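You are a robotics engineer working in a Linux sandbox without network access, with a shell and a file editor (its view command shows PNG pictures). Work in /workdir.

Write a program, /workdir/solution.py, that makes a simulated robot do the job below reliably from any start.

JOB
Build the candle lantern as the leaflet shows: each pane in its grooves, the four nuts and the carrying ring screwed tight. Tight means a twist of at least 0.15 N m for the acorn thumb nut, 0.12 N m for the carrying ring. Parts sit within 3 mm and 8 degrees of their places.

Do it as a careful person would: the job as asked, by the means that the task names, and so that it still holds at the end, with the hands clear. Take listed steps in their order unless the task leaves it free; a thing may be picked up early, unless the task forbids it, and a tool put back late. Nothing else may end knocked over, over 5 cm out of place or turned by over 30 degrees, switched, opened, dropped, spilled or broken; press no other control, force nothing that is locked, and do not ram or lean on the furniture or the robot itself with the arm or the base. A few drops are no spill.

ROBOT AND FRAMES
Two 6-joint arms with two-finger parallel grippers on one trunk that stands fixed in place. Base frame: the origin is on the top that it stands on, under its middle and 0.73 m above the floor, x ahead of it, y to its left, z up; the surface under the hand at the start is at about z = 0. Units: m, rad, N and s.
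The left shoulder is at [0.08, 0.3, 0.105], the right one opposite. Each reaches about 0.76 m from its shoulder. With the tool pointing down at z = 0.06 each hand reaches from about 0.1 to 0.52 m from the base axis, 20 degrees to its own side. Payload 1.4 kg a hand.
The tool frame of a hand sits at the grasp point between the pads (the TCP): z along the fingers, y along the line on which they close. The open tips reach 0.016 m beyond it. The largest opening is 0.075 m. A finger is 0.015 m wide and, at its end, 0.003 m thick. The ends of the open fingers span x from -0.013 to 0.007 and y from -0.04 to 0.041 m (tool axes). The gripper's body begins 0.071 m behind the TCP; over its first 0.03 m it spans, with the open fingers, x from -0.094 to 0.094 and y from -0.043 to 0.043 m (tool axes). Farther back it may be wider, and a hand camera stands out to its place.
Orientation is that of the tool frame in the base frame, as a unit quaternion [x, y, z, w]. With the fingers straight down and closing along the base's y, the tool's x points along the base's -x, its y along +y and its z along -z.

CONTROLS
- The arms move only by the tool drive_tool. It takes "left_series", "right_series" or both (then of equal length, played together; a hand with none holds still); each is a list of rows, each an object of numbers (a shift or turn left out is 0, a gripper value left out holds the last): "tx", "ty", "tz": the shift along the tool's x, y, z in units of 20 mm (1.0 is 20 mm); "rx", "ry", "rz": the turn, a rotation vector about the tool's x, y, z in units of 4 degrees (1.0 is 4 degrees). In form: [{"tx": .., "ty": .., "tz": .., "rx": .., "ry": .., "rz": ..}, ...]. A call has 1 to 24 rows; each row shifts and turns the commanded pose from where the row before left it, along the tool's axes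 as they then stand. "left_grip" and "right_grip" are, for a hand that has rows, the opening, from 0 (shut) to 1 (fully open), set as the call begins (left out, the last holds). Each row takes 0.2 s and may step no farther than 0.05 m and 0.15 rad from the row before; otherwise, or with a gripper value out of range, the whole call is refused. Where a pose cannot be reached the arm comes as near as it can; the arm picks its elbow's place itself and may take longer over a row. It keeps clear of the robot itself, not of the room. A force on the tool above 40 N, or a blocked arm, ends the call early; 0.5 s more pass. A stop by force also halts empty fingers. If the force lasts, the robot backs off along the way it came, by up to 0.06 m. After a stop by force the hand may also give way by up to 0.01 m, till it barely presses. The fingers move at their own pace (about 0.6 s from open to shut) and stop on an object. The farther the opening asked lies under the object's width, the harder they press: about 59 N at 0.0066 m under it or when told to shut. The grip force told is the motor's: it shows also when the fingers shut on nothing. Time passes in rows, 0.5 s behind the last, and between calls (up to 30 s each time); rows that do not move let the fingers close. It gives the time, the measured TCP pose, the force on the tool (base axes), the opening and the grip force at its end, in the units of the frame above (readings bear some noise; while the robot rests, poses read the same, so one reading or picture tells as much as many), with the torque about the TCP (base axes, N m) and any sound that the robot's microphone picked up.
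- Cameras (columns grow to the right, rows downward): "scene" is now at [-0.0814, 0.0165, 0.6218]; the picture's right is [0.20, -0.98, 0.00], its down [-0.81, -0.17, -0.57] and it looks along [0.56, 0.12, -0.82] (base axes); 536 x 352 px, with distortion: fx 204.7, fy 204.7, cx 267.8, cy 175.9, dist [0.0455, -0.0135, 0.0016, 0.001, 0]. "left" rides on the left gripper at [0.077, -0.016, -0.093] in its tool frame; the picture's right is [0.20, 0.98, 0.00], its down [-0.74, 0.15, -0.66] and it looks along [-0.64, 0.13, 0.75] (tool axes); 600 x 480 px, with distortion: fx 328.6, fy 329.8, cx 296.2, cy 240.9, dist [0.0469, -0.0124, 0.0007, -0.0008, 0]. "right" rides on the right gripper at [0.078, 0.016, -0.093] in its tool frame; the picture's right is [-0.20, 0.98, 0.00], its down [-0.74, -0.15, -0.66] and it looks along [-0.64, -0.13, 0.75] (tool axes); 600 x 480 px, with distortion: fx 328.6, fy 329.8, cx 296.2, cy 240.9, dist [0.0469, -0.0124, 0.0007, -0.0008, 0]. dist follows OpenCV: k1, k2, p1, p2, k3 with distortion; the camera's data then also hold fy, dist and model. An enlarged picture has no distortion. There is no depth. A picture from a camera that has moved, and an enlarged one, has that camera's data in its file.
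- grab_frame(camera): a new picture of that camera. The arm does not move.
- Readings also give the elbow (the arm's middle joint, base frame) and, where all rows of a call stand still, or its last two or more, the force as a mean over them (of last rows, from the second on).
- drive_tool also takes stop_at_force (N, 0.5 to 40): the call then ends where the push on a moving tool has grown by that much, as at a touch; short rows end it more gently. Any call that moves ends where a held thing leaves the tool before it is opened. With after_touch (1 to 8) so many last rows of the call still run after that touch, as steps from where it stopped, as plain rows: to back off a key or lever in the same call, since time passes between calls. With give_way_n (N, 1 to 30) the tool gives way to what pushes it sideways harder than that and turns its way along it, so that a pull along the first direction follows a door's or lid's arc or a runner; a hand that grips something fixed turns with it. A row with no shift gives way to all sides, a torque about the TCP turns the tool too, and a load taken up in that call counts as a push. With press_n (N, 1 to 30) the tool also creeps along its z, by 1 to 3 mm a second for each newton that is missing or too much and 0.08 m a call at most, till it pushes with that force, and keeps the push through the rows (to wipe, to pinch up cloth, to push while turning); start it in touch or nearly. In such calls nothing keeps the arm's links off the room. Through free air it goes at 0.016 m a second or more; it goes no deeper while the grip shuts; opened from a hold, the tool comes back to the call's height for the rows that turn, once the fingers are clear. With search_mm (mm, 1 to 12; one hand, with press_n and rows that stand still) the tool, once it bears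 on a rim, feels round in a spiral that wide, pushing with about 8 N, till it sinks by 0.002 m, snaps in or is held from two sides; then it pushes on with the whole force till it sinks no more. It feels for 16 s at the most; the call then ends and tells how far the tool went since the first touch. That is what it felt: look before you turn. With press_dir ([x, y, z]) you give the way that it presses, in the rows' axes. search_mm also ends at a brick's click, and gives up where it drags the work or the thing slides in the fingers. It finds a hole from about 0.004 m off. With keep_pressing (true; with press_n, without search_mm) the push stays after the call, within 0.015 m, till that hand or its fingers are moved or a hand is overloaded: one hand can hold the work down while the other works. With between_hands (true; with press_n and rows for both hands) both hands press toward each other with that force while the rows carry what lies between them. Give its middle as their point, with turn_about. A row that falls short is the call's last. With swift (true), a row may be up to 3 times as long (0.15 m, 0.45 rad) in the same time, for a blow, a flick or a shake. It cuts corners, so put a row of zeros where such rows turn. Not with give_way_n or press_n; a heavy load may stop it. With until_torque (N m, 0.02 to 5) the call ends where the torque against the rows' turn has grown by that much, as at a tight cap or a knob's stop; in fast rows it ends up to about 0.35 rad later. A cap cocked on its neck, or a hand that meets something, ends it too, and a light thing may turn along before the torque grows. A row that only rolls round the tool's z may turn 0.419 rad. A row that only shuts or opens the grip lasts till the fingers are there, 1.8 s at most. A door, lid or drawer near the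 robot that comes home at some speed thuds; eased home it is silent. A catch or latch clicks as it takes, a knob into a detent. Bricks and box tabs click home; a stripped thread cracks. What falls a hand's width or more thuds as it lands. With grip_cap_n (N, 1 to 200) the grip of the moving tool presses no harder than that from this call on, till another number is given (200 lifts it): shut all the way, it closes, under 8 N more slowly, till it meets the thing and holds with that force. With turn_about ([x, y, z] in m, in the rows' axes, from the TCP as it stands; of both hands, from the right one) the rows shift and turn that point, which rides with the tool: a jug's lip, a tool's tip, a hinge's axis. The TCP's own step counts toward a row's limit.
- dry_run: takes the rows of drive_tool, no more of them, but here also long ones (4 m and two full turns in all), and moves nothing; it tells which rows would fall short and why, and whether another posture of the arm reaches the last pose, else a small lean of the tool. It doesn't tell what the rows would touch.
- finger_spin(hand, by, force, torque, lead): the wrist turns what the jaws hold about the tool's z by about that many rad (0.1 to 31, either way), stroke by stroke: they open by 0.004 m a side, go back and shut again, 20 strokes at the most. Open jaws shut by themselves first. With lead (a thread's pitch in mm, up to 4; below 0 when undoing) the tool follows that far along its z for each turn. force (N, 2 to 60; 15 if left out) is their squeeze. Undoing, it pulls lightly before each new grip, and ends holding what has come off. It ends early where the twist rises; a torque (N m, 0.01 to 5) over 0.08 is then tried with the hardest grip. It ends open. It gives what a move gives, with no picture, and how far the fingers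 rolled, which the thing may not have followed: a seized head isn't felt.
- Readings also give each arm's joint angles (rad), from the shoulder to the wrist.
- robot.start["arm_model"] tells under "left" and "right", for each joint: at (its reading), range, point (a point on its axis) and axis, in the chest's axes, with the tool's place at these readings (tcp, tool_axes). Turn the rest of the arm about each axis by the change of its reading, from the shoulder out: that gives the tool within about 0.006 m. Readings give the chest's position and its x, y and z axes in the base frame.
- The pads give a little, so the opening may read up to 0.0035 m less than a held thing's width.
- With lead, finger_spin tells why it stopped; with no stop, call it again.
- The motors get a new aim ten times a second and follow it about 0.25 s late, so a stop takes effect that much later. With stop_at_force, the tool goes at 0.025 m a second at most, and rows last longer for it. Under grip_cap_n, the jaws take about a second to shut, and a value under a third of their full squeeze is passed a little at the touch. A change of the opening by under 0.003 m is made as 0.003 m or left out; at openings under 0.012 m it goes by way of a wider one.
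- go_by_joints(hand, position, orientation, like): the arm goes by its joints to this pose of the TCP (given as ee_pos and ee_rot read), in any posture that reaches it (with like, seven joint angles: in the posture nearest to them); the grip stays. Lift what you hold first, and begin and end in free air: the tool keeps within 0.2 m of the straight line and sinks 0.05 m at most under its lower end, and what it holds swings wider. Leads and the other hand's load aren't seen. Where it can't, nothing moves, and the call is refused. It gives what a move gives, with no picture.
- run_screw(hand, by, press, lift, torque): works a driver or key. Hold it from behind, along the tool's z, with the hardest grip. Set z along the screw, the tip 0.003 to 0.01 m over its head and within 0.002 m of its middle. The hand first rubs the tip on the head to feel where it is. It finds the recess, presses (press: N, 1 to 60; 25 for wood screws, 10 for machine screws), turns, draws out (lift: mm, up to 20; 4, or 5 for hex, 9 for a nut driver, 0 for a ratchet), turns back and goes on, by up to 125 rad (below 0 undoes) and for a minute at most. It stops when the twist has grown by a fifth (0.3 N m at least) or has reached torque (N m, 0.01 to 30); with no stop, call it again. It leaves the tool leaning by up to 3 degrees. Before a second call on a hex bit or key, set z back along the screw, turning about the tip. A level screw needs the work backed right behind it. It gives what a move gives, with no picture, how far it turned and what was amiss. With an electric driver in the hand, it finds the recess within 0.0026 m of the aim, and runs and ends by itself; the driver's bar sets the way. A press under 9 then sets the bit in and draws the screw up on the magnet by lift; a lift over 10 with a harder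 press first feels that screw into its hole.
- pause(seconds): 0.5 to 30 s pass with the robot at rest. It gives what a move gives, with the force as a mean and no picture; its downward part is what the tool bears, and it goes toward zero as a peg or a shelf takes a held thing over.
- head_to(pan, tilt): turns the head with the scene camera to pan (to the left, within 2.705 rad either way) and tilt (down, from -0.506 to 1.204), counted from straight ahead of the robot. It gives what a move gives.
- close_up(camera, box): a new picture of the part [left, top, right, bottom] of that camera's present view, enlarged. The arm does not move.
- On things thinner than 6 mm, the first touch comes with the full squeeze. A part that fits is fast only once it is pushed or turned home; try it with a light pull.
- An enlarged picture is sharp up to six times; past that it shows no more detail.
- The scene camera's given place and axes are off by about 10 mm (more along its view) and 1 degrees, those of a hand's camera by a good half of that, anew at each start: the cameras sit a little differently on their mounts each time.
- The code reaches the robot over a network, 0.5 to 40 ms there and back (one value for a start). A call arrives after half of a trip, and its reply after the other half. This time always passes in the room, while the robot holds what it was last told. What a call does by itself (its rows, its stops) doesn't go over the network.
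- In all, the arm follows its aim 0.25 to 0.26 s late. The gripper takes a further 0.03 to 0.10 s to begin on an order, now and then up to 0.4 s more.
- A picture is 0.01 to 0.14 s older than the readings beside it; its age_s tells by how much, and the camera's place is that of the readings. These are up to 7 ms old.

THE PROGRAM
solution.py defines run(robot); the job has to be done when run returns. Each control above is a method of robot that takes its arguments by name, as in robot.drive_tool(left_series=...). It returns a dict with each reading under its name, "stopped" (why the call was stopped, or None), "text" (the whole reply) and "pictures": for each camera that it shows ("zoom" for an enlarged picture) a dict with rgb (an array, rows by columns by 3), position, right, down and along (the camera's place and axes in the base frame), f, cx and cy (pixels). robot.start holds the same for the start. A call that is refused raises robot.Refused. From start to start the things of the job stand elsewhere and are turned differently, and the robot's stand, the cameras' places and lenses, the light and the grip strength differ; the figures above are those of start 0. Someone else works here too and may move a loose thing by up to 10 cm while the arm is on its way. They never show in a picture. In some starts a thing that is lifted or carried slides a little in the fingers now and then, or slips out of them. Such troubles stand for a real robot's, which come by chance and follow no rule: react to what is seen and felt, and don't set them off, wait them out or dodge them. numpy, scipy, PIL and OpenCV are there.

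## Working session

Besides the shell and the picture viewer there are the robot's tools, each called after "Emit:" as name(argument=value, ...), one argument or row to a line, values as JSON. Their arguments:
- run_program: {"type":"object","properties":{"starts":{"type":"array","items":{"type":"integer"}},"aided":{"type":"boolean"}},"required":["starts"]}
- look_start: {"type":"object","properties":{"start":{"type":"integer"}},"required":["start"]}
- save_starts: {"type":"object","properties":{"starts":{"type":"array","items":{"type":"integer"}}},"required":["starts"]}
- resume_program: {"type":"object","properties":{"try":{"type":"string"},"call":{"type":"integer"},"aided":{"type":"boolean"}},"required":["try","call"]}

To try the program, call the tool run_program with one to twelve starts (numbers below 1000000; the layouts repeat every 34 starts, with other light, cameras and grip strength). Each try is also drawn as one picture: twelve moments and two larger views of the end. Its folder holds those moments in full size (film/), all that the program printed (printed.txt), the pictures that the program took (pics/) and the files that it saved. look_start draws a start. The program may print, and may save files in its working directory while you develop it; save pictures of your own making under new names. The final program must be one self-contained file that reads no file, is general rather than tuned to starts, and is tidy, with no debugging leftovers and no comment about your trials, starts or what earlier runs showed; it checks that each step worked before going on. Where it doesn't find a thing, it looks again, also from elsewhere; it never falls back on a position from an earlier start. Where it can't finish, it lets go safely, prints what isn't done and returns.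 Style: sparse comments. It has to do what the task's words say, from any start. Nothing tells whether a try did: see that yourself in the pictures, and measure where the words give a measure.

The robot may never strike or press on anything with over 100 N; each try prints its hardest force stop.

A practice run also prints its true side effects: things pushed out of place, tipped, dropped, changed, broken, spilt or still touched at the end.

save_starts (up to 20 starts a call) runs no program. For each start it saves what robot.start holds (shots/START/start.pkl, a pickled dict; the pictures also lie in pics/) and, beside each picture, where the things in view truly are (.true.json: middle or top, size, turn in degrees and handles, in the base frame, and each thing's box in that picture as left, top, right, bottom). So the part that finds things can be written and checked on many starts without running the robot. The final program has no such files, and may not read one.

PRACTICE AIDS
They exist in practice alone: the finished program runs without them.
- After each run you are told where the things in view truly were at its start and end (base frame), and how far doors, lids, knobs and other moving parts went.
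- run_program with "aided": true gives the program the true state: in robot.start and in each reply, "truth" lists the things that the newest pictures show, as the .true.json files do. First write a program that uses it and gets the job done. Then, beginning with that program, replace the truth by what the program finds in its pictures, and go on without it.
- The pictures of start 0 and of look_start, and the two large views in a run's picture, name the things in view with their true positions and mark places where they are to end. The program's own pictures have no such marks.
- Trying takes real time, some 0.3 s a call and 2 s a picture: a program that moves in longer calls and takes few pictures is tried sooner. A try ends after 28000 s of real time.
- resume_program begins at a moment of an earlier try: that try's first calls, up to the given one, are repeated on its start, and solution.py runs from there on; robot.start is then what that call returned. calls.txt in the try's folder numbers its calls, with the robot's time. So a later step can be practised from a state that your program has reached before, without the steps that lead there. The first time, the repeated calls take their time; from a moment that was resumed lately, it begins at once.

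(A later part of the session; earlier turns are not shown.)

```bash
cd /workdir && wc -l src/*.py dev/*.py && cat src/77_screw.py src/80_job.py
```

```text
   145 src/10_geom.py
   248 src/20_shapes.py
   299 src/30_vision.py
    38 src/35_kin.py
   275 src/40_arm.py
   165 src/50_detect.py
   288 src/60_bench.py
   332 src/70_handle.py
   187 src/75_fit.py
   103 src/77_screw.py
   144 src/78_site.py
   110 src/80_job.py
     4 dev/b1.py
    23 dev/b2.py
    23 dev/b3.py
    31 dev/c1.py
    33 dev/c2.py
    33 dev/c3.py
    18 dev/c4.py
     7 dev/c5.py
    35 dev/c6.py
    26 dev/d0.py
    21 dev/d1.py
    13 dev/d2.py
     8 dev/d3.py
    36 dev/e1.py
    17 dev/e2.py
    17 dev/e3.py
    10 dev/f1.py
    56 dev/f2.py
    91 dev/fake.py
    20 dev/g1.py
    36 dev/g2.py
     6 dev/g3.py
    11 dev/h1.py
     9 dev/h2.py
    12 dev/h3.py
  2441 dev/keep_040.py
    22 dev/lay.py
    73 dev/log.py
    23 dev/p1.py
    39 dev/p2.py
    10 dev/p3.py
    19 dev/p4.py
    17 dev/p5.py
    22 dev/p6.py
    33 dev/p7.py
    15 dev/p8.py
    17 dev/p9.py
    18 dev/r1.py
     6 dev/r2.py
     8 dev/r3.py
     6 dev/r4.py
    32 dev/r5.py
    25 dev/t1.py
    18 dev/t2.py
    51 dev/util.py
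    13 dev/v1.py
    14 dev/v2.py
    13 dev/v3.py
  5865 total
# -------------------------------------------------------- screwing parts on

THREAD, PITCH = 0.006, 0.001
FIRST_TURN = turn(Z, -degrees(0, 60, 30))
STROKE_ANGLES = degrees(0, 355, 5)
# The grips for turning, an opening that clears the part all round, and the angle after which it can be gripped again.
TURNING = {"nut": (pinch([15], degrees(15, 50, 5), 7), 0.032, 1e-3),
           "ring": (hoop_pinch(degrees(40, 70, 5)), 0.058, PI / 2)}


def longest_run(good):
    """First index and length of the longest run of true values around a circle."""
    lengths = np.cumprod([np.roll(good, -k) for k in range(len(good))], 0).sum(0)
    return lengths.argmax(), lengths.max()


class Strokes:
    """Turns a part clockwise with a hand that swings to and fro between two angles about the part's axis."""

    def __init__(self, arm, part, grip, first, last, at):
        self.arm, self.part, self.grip, self.axis = arm, part, grip, part.pose
        self.first, self.last, self.at = first, last, at
        self.turned = 0
        self.depth = part.T[2, 3] - SEAT_HEIGHT[part.name]

    def swing(self, angle, pace, **options):
        sunk = min(self.turned / (2 * PI) * PITCH, max(self.depth, 0))
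        way = above(self.axis, -sunk) @ turn(Z, -np.linspace(self.at, angle, 30)) @ self.grip
        stopped = self.arm.follow(way, pace, **options)
        self.at = angle - wrap(angle + yaw_of(inv(self.axis) @ self.arm.hand.pose @ inv(self.grip)))
        return stopped

    def stroke(self, force, torque, pace, most):
        """One stroke; tells the angle after which the twist stopped it, if it did."""
        _, gap, period = TURNING[self.part.name]
        begin = self.first + (self.turned - self.first) % period
        if self.swing(begin, 1.0):
            raise Trouble(f"the hand is held up at the {self.part.name}")
        self.arm.grip(0, force)
        gripped = 0.005 < self.arm.gap < gap - 0.006
        before = self.arm.gap, self.arm.torque[2]
        stopped = gripped and self.swing(min(self.last, begin + most), pace, until_torque=torque)
        self.turned += self.at - begin
        log("stroke", force, round(before[0] * 1000, 1), round((self.at - begin) / DEG), round(self.turned / 2 / PI, 2), bool(stopped), before[1], self.arm.torque[2], self.arm.force)
        self.arm.grip(gap)
        if not gripped:
            raise Lost(f"the fingers missed the {self.part.name}")
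        return self.at - begin if stopped else np.inf

    def run_down(self):
        """Turns lightly until the part is snug, then firmly, until a light twist no longer moves it."""
        while self.turned < 2 * PI * (self.depth / PITCH + 3):
            while self.stroke(15, 0.1, 1.0, PI) < np.inf:
                self.stroke(59, 0.3, 0.3, 45 * DEG)
                if self.stroke(15, 0.1, 1.0, PI) < 25 * DEG:
                    return True
        return False


class Screwer(Fitter):
    """Starts the nuts and the ring on their threads and tightens them."""

    def start_thread(self, arm, seat):
        part = arm.load
        self.park(self.other(arm))
        arm.follow(self.hand_for(arm, self.base.pose @ above(seat, -0.002) @ turn(Z, -degrees(0, 60, 5))), 0.5, until_torque=0.15)
        self.miss(arm, seat)
        if not self.leave(arm, seat @ turn(Z, yaw_of(inv(self.base.pose @ seat) @ part.pose))):
            log("start_thread: sits badly")

    def plan_strokes(self, part):
        """The arm, the grip, the two angles of the longest stroke, and the angle at which to come and go."""
        grips, gap, period = TURNING[part.name]
        plans = []
        for arm, grip in itertools.product(self.arms, grips):
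            tools = part.pose @ turn(Z, -STROKE_ANGLES) @ grip
            ease = self.ease(arm, above(tools[:, None], np.array([-THREAD, 0])), gap, [part])
            first, count = longest_run(ease > 0.35)
            angles = STROKE_ANGLES[1] * (first + np.arange(count))
            if count > 1 and angles[-1] - angles[0] > period + 9 * DEG:
                entry = self.ease(arm, stacked(np.roll(tools, -first, 0)[:count], HOVER), gap, [part])
                worth = min(angles[-1] - angles[0], period + 20 * DEG if period > 1 else PI) - 0.3 * np.arccos(-grip[2, 2])
                plans.append((worth * (entry.max() > 0.2), arm, grip, angles[0], angles[-1], angles[entry.argmax()]))
        if not plans or max(plan[0] for plan in plans) <= 0:
            raise Trouble(f"no arm can turn the {part.name}")
        return max(plans, key=lambda plan: plan[0])[1:]

    def tighten(self, part):
        seat = flat(*part.T[:2, 3], yaw_of(part.T), SEAT_HEIGHT[part.name])
        part.T = above(seat, part.T[2, 3] - seat[2, 3])
        arm, grip, first, last, entry = self.plan_strokes(part)
        log("strokes", arm.name, np.arccos(-grip[2, 2]) / DEG, (last - first) / DEG, (entry - first) / DEG, part.T[2, 3] - seat[2, 3])
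        if not self.approach(arm, part, turn(Z, -entry) @ grip, TURNING[part.name][1]):
            raise Lost(f"the fingers missed the {part.name}")
        strokes = Strokes(arm, part, grip, first, last, entry)
        try:
            tight = strokes.run_down()
            strokes.swing(entry, 1.0)
        finally:
            part.T = above(part.T, -min(strokes.turned / (2 * PI) * PITCH, strokes.depth)) @ turn(Z, -strokes.turned)
        self.rise(arm, HOVER)
        if not (self.sits(part, seat @ turn(Z, -strokes.turned), 0.0013) and tight):
            raise Trouble(f"the {part.name} does not go tight")
# ------------------------------------------------------------------ the job

class Builder(Arranger):
    def __init__(self, robot):
        super().__init__(robot)
        self.unsure, self.tight = False, []

    def prepare(self):
        self.clear_the_view()
        self.persist(self.calibrate)

    def open_seats(self, name):
        taken = [f.T[:3, 3] for f in self.seated(name)]
        return np.concatenate([T for T in STEPS[name].seats if all(norm(T[0, :2, 3] - p[:2]) > 0.02 for p in taken)])

    def next_part(self, name):
        parts = [arm.load for arm in self.arms if arm.load] or self.loose(name)
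        if not parts:
            raise Lost(f"no {name} is to be seen")
        return max(parts, key=lambda part: max(c.ease.max() for c in self.beginnings(part)) + 0.3 * self.rng.random())

    def find_grooves(self, post):
        """Looks at two faces of a lying post and turns its frame so that the grooves lie on +x and +y."""
        middle = apply(post.pose, post.shape.core)
        arm = self.left if middle[Y] > 0 else self.right
        self.watch(arm, middle, post.pose[:3, Z], 0.7)
        view = self.locate(arm, post, 4)
        eye = unit(apply(inv(post.pose), view.frame.pose[:3, 3]) - post.shape.core)
        across, along = np.meshgrid(np.linspace(-0.008, 0.008, 33), np.linspace(0.02, 0.105, 30))
        face = np.stack([POST_HALF + 0 * across, across, along], -1)
        grooved = np.zeros(4)
        for k, T in enumerate(FOUR_WAYS):
            if T[:3, X] @ eye > 0.3:
                shade = np.log(np.median(view.sample(view.project(apply(post.pose @ T, face)))[..., 0], 0))
                steps = abs(shade[3:] - shade[:-3])
                grooved[k] = np.clip(np.log(steps[7:-7].max() / 0.25), -1, 1)
                log("groove", k, T[:3, X] @ eye, T[:3, X] @ post.pose[2, :3], steps[7:-7].max(), np.r_[steps[:5], steps[-5:]].max())
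        if np.count_nonzero(grooved) < 2:
            raise Trouble("the grooves of a post cannot be seen")
        post.T = post.T @ FOUR_WAYS[np.argmax(grooved + np.roll(grooved, -1) - np.roll(grooved, -2) - np.roll(grooved, -3))]
        post.shape = SHAPES["grooved post"]
        log("grooves", grooved)

    def build_in(self, name):
        part, step = self.next_part(name), STEPS[name]
        if part.shape is SHAPES["post"]:
            self.find_grooves(part)
        arm, seat = self.fetch(part, self.open_seats(name), step.top, step.turns)
        self.watching = False
        deep = step.top - step.entry > 0.05
        if name == "pane":
            seat = self.enter_grooves(arm, seat, step.entry, step.limit)
        else:
            if deep:
                self.line_up(arm, above(seat, step.top), 2, 0.001, 0.004)
            self.enter(arm, seat, step.entry, step.limit, step.depths)
        if name in TURNING:
            self.start_thread(arm, seat)
        else:
            self.put_home(arm, seat)
        if deep:
            self.rise(arm, step.top - HOVER)

    def recover(self):
        """Gets the hands clear and looks at everything anew."""
        for arm in self.arms:
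            lowest = cloud_of(arm.fingers + [arm.load] * bool(arm.load))[:, Z].min()
            if lowest < ROD_TOP + 0.02 and arm.hand.pose[2, Z] < -0.4 and not self.is_parked(arm):
                self.rise(arm, ROD_TOP + 0.02 - lowest, 0.25)
        self.survey()

    def persist(self, action, *arguments):
        """Tries an action several times, looking at everything anew after each trouble."""
        for attempt in range(6):
            try:
                if self.unsure:
                    self.recover()
                self.unsure = False
                action(*arguments)
                self.variety = 0
                log("done", action.__name__, done=self)
                return
            except Trouble as trouble:
                log("TROUBLE", trouble)
                self.unsure, self.variety = True, 0.5
                if attempt == 5:
                    raise

    def finished(self, name):
        return [f for f in self.seated(name) if name not in TURNING or f in self.tight]

    def advance(self, name):
        """Builds in one more part of this kind, or tightens one."""
        slack_parts = [f for f in self.seated(name) if f not in self.finished(name)]
        if slack_parts:
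            self.tighten(slack_parts[0])
            self.tight.append(slack_parts[0])
        elif len(self.seated(name)) < COUNTS[name]:
            self.build_in(name)

    def build(self):
        if not self.seated("socket"):
            self.persist(self.place_base)
        for name in STEPS:
            if name == "post" and not self.seated(name):
                self.persist(self.make_room, self.base.T[None])
            while len(self.finished(name)) < COUNTS[name]:
                self.persist(self.advance, name)
        for arm in self.arms:
            self.persist(self.park, arm)
```

```bash
cd /workdir && cat src/75_fit.py && cat dev/log.py dev/r3.py
```

```text
# ------------------------------------------------------------ fitting parts

# How far built-in parts can lie from their places.
SEATED_PLAY = {"post": spread(0.5, 0.5, 0.1, 0.3, 0.3, 3), "roof": spread(0.5, 0.5, 0.3, 0.1, 0.1, 0.4)}
# The points of a part that have to meet their guides, where that is not just its middle.
GUIDED = {"pane": np.array([(-PANE_HALF, 0, 0), (PANE_HALF, 0, 0)]), "roof": CORNERS[:, :3, 3]}
# Where to aim in each try, along and across the tool's heading: a part that is held up slides away from the wrist.
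PECKS = MM * np.array([(-0.8, 0), (-1, 0), (-1, 0.8), (-1, -0.8), (-2, 0), (0.3, 0), (-1, 1.6), (-1, -1.6), (-3, 0), (1.3, 0)])


def guided(part):
    return GUIDED.get(part.name, np.zeros((1, 3)))


class Fitter(Handler):
    """Lines held parts up by sight and lowers them into their seats. Places are poses in the base's frame."""

    def lantern(self):
        """The built-in parts by which the cameras find the lantern."""
        return [self.base] + self.seated("post") + self.seated("roof")

    def watch(self, observer, point, across, dip=0.2):
        """Brings the free hand's camera to where it best sees a shift of the point across its view."""
        holder = self.other(observer)
        q = self.vantages(observer, point, (0.15, 0.32), 0.9)
        eyes = (observer.frames(q)[-1] @ observer.camera.frame.T)[:, :3, 3]
        rays = unit(point - eyes)
        rating = (-abs(rays @ across) - abs(rays[:, 2] + dip) - 1.5 * norm(point - eyes)
                  - 0.15 * norm((q - observer.q) * LEVERS))
        best = np.argsort(-rating)[:200]
        swept = [cloud_of(holder.bodies[:3] + holder.links[2:]) - [0, 0, h] for h in (-0.025, 0.05, 0.1, 0.15)]
        best = best[observer.clearance(q[best], np.vstack([self.obstacles(observer)] + swept)) > 0.02][:40]
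        solids = Solids([f for f in self.bodies() if f not in observer.bodies])
        marks = point + [(0, 0, h) for h in (-0.04, -0.025, -0.01, 0.01, 0.03)]
        for k in best:
            rating[k] += 2 * np.mean(solids.cast(eyes[k], marks)[0] > norm(marks - eyes[k]) - 0.025)
        if len(best):
            self.travel(observer, q[best[rating[best].argmax()]])
        return len(best) > 0

    def inspect(self, arm, doubt, limit):
        """Fits the held part and the lantern in the pictures, from more sides until the doubt is under the limit."""
        part, observer, lantern = arm.load, self.other(arm), self.lantern()
        focus, points = part.pose[:3, 3], cloud_of(lantern + [part])
        near = points[norm(points - focus) < 0.11]
        views = [arm.camera.look(np.r_[near, cloud_of([part])]), self.head.look(points)]
        if self.watching and observer.camera.sees(focus, 40):
            views.append(observer.snapshot(near))
        for attempt in range(3):
            free = {arm.grasp: doubt * HOLDS[part.name].play, arm.hand: 2 * doubt * HAND_DOUBT,
                    self.base: freedom(self.base, doubt, 0.5 * doubt), self.head.frame: 0.4 * HAND_DOUBT,
                    **{view.frame: 4 * HAND_DOUBT for view in views[2:]},
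                    **{f: SEATED_PLAY[f.name] for f in lantern[1:]}}
            fit = Fit(views, [[part], lantern], free, self.bodies())
            size, direction = max((fit.doubt(part, self.base, p) for p in apply(part.pose, guided(part))), key=lambda d: d[0])
            good = min(fit.quality(part), fit.quality(*lantern)) > 0.5
            log("inspect", part.name, [round(fit.quality(*g, view=v), 2) for g in ([part], lantern) for v in views], size * 1000,
                *map(mmdeg, (fit.x * fit.sigmas).reshape(-1, 6)[:3]), fit=fit, views=views)
            if (good and size < limit) or attempt == 2 or not self.watch(observer, focus, direction):
                break
            self.watching = True
            fit.undo()
            views.append(observer.snapshot(near))
        fit.undo(*([self.head.frame] if good else fit.frames))
        arm.trust()
        return good

    def miss(self, arm, place):
        """How far the held part's guided points lie from where they belong: sideways and upward."""
        off = apply(inv(self.base.pose) @ arm.load.pose, guided(arm.load)) - apply(place, guided(arm.load))
        log("miss", mmdeg(to_twist(inv(self.base.pose @ place) @ arm.load.pose)), arm.force)
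        return norm(off[:, :2]).max(), off[:, Z].max()

    def look_again(self, arm, doubt, limit):
        if not self.inspect(arm, doubt, limit) and not self.inspect(arm, 5, limit):
            raise Lost(f"the {arm.load.name} or the lantern is not where it was")

    def line_up(self, arm, place, doubt, limit, within):
        """Holds the part at this place in free air, and looks until it hangs there."""
        for attempt in range(3):
            self.hover(arm, place, within)
            self.look_again(arm, doubt, limit)
            if self.miss(arm, place)[0] < within:
                return
            doubt = 0.7
        self.hover(arm, place, within)

    def hover(self, arm, place, within):
        tips = apply(arm.grasp.T @ arm.load.T, guided(arm.load))
        arm.settle(self.hand_for(arm, self.base.pose @ place), 0.8 * within, 5, tips)

    def lower(self, arm, place, pace=0.1, **options):
        """Moves the part to this place; tells how far it stays off."""
        arm.glide(self.hand_for(arm, self.base.pose @ place), pace, **options)
        sideways, upward = self.miss(arm, place)
        return max(0.7 * sideways, upward)

    def heading(self, arm):
        return unit((inv(self.base.pose) @ arm.hand.pose)[:3, Z] * [1, 1, 0])

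    def enter(self, arm, seat, entry, limit, depths):
        """Brings the held part into the guide that it meets at the entry height, feeling whether it is held up."""
        self.line_up(arm, above(seat, entry + 0.014), 2, limit, 0.008)
        ahead = self.heading(arm)
        for along, across in PECKS * limit / 0.0003:
            aim = shift(*along * ahead + across * np.cross([0, 0, 1], ahead)) @ above(seat, entry)
            self.line_up(arm, above(aim, 0.005), 0.7, limit, 3 * limit)
            log("peck", along * 1000, across * 1000)
            if all(self.lower(arm, above(aim, -depth)) < 0.0025 + max(0, depth - entry) for depth in depths):
                return
            self.lower(arm, above(aim, 0.007))
        raise Trouble(f"the {arm.load.name} does not go in")

    def grooves_at(self, seat):
        """The pane's seat as the two posts really stand, and half the distance between the grooves' floors."""
        marks = np.vstack([apply(inv(seat) @ f.T, [(0.0075, 0, POST_LENGTH), (0, 0.0075, POST_LENGTH)]) for f in self.seated("post")])
        nominal = np.array([(-1, 0), (1, 0)]) * (ROD_AT - 0.0075)
        a, b = nominal + np.clip(marks[cdist(nominal, marks[:, :2]).argmin(1), :2] - nominal, -0.0015, 0.0015)
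        return seat @ flat(*(a + b) / 2, np.arctan2(*(b - a)[::-1])), norm(b - a) / 2 + 0.0025

    def enter_grooves(self, arm, seat, entry, limit):
        """Dips the pane's corner next to the wrist into its groove, leans on that and brings the other corner in."""
        side = np.copysign(1, self.heading(arm) @ seat[:3, X])
        self.line_up(arm, above(seat, ROD_TOP + 0.012 - FLOOR), 2, limit, 0.002)
        for across in MM * np.array([0, 0, 0.8, -0.8, 1.5, -1.5]):
            slot, room = self.grooves_at(seat)
            log("slot", mmdeg(to_twist(inv(seat) @ slot)), room * 1000, side, across * 1000)
            way = [slot @ shift(side * (gap * MM - room), across, entry + height * MM) @ turn(Y, -side * lean * DEG) @ shift(side * PANE_HALF)
                   for gap, height, lean in ((1.5, 5, 5), (1.5, -4, 5), (-1, -5.5, 5), (-1, -13, 4), (0.3, -15, 0))]
            self.line_up(arm, way[0], 0.7, limit, 3 * limit)
            if all(self.lower(arm, place) < 0.0042 for place in way[1:]):
                self.look_again(arm, 1.5, 2 * limit)
                if max(self.miss(arm, way[-1])) < 0.004:
                    return slot
            self.lower(arm, above(way[0], 0.003))
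        raise Trouble("the pane does not go in")

    def sits(self, part, seat, within=0.0022):
        """Checks by sight that a part that was let go lies in its seat."""
        others = [f for f in self.lantern() if f is not part]
        points, top = cloud_of(others + [part]), apply(part.pose, part.shape.corners.max(0) * [0, 0, 1])
        views = [self.head.look(points)] + [arm.snapshot(points) for arm in self.arms if arm.camera.sees(top, 20)]
        free = {part: spread(1, 1, 2.5, 0.5, 0.5, 2), self.base: freedom(self.base, 1, 0.5), self.head.frame: 0.4 * HAND_DOUBT,
                **{view.frame: 4 * HAND_DOUBT for view in views[1:]}, **{f: SEATED_PLAY[f.name] for f in others[1:]}}
        fit = Fit(views, [[part], others], free, self.bodies())
        fit.undo(self.head.frame)
        off = to_twist(inv(seat) @ part.T)
        log("sits", part.name, fit.quality(part), mmdeg(off), fit=fit, views=views)
        if fit.quality(part) < 0.4:
            part.attach(None)
            raise Lost(f"the {part.name} is not in its place")
        return norm(off[:2]) < 0.003 and off[Z] < within

    def feel_guides(self, arm, seat):
        """Takes it that the guides hold the part upright over its seat, wherever the hand was thought to be."""
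        pose = inv(self.base.pose @ seat) @ arm.load.pose
        arm.hand.T = self.hand_for(arm, self.base.pose @ seat @ flat(0, 0, yaw_of(pose), pose[2, 3]))
        arm.trust()

    def leave(self, arm, seat):
        """Lets the part go in its seat and tells whether it sits well."""
        part = arm.load
        part.attach(self.base)
        part.T = seat
        self.let_go(arm)
        self.rise(arm, HOVER)
        return self.sits(part, seat)

    def put_home(self, arm, seat):
        """Lowers a part that is in its guides into its seat, lets go, and tries again while it does not sit well."""
        part = arm.load
        # A post's foot has to pass inside the base's rim, and then leaves the panes most room when pushed against it.
        swing = 0.016 * np.array([0, 0, 0, -1, 1, 0]) * (part.name == "post")
        outward = shift(z=POST_LENGTH) @ from_twist(swing) @ shift(z=-POST_LENGTH)
        for attempt in range(3):
            if part.name in PASSED_BY_HAND:
                if self.lower(arm, above(seat, 0.014), 0.25, stop_at_force=20) > 0.008:
                    raise Trouble(f"the {part.name} does not go home")
                self.feel_guides(arm, seat)
                self.lower(arm, above(seat @ inv(outward), 0.009))
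            self.lower(arm, above(seat @ inv(outward), -0.003))
            self.lower(arm, above(seat @ outward, -0.001))
            grip = inv(part.pose) @ arm.hand.pose
            if self.leave(arm, seat):
                return
            self.pick(arm, part, grip)
        raise Trouble(f"the {part.name} does not sit well")
import pickle, time, sys
np.set_printoptions(precision=2, suppress=True, linewidth=220)
np.set_printoptions(legacy='1.25')
QUIET = ["settle", "guess", "sight", "mount", "parked", "pano"]; T0 = time.time(); NLOG = [0]; ROBOT = [None]; BAD = [2]
def say(*a, **k):
    with open("log.txt", "a") as f: print(*a, file=f)
def mmdeg(x): return np.r_[x[:3] * 1000, x[3:] / DEG]
def overlay(fit, view):
    im = (255 * (view.rgb / 255) ** 0.7).astype(np.uint8)
    for t in fit.traces:
        if t.view is view:
            for p, a, f in zip(t.uv, t.agreement(), t.faint): cv2.circle(im, tuple(np.round(p * 4).astype(int)), 3, (0, 255, 255 * int(f)) if a else (255, 0, 255 * int(f)), -1, cv2.LINE_AA, 2)
    return im
def log(*a, fit=None, views=None, keep=True, done=None):
    if done: checkpoint(done, a[1]); a += (" ".join(f"{n[:2]}{len(done.seated(n))}" for n in STEPS),)
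    if a[0] == 'TROUBLE':
        print(*a, ROBOT[0].n); BAD[0] -= 1
        if BAD[0] < 0: say(*a); raise SystemError('too many')
    NLOG[0] += 1
    if a[0] not in QUIET or (fit is not None and keep): say(f"[{NLOG[0]} c{ROBOT[0].n if ROBOT[0] else 0} {time.time() - T0:.0f}s cpu{time.process_time():.0f}]", *[round(float(x), 3) if isinstance(x, (float, np.floating)) else x for x in a], flush=True)
    if fit is not None and keep:
        views = views or list(dict.fromkeys(t.view for t in fit.traces))
        if views:
            ims = [overlay(fit, v) for v in views]; h = max(i.shape[0] for i in ims)
            cv2.imwrite(f"L{NLOG[0]:04d}_{a[0].replace(' ', '_')}.jpg", np.hstack([np.pad(i, ((0, h - i.shape[0]), (0, 0), (0, 0))) for i in ims])[..., ::-1])
class Spy:
    def __init__(s, robot): s.r = robot; s.n = 0; s.start = robot.start; s.Refused = robot.Refused; s.truth = robot.start.get("truth") or []; s.last = robot.start; ROBOT[0] = s
    def __getattr__(s, k):
        if k.startswith("__"): raise AttributeError(k)
        def call(**kw):
            r = getattr(s.r, k)(**kw); s.n += 1; s.last = r
            if r.get("truth") and r.get("pictures"): s.truth = r["truth"]
            if r.get("stopped") or "reach" in r["text"] or "sound" in r["text"].lower(): say("   !!", s.n, k, r.get("stopped"), [l for l in r["text"].split("\n") if "reach" in l or "sound" in l.lower()], flush=True)
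            return r
        return call
KINDS = dict(base="base", socket="socket", candle="wax", post="post", pane="pane", roof="roof", nut="nut", ring="ring")
def kind_of(t): return [k for k, w in KINDS.items() if w in t["name"].split()][0]
def truth_pose(t):
    k = kind_of(t); x, y, z = t["centre"]; yaw = t.get("yaw", 0) * DEG
    if k == "post": return flat(x, y, yaw + PI / 2, z) @ turn(Y, PI / 2) @ shift(z=-POST_LENGTH / 2)
    return flat(x, y, yaw, 0.006 if k == "pane" else 0)
class _P(pickle.Pickler):
    def persistent_id(s, o):
        if isinstance(o, Spy): return ("robot",)
        if isinstance(o, type) and globals().get(o.__name__) is o and o.__module__ == Frame.__module__: return ("cls", o.__name__)
        if isinstance(o, Shape):
            for n, v in globals().items():
                if v is o: return ("g", n)
                if isinstance(v, dict) and n.isupper():
                    for k, w in v.items():
                        if w is o: return ("d", n, k)
class _U(pickle.Unpickler):
    def persistent_load(s, p): return ROBOT[0] if p[0] == "robot" else globals()[p[1]] if p[0] != "d" else globals()[p[1]][p[2]]
def checkpoint(b, name):
    with open(f"ck_{ROBOT[0].n}.pkl", "wb") as f: _P(f).dump(b)
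def restore(run, call):
    ROBOT[0].n = call
    with open(f"/workdir/runs/{run}/ck_{call}.pkl", "rb") as f: return _U(f).load()
def guarded(f):
    def run(robot):
        import traceback
        try: f(Spy(robot))
        except Exception: print(''.join(l for l in traceback.format_exc().splitlines(True) if l.strip() and l.strip()[0] not in '~^')[-350:])
    return run
View.__getstate__ = lambda s: {k: v for k, v in s.__dict__.items() if k != "tones"}
DUMP = [False]; _fit_init = Fit.__init__
def _dumping(s, views, groups, free, others=(), *a, **kw):
    if DUMP[0] and views[0].size[0] <= 600:
        with open(f"F{NLOG[0] + 1:04d}.pkl", "wb") as f: _P(f).dump((views, groups, free, list(others)))
    _fit_init(s, views, groups, free, others, *a, **kw)
Fit.__init__ = _dumping
def load_fit(path):
    with open(path, "rb") as f: return _U(f).load()
@guarded
def run(robot):
    DUMP[0] = False; BAD[0] = 4
    b = Builder(robot); b.prepare()
    log("calibrated", b.misses, b.base.T[:2, 3], yaw_of(b.base.T) / DEG)
    checkpoint(b, "prepared"); DUMP[0] = True
    b.build()
    print("FINISHED", robot.n)
```

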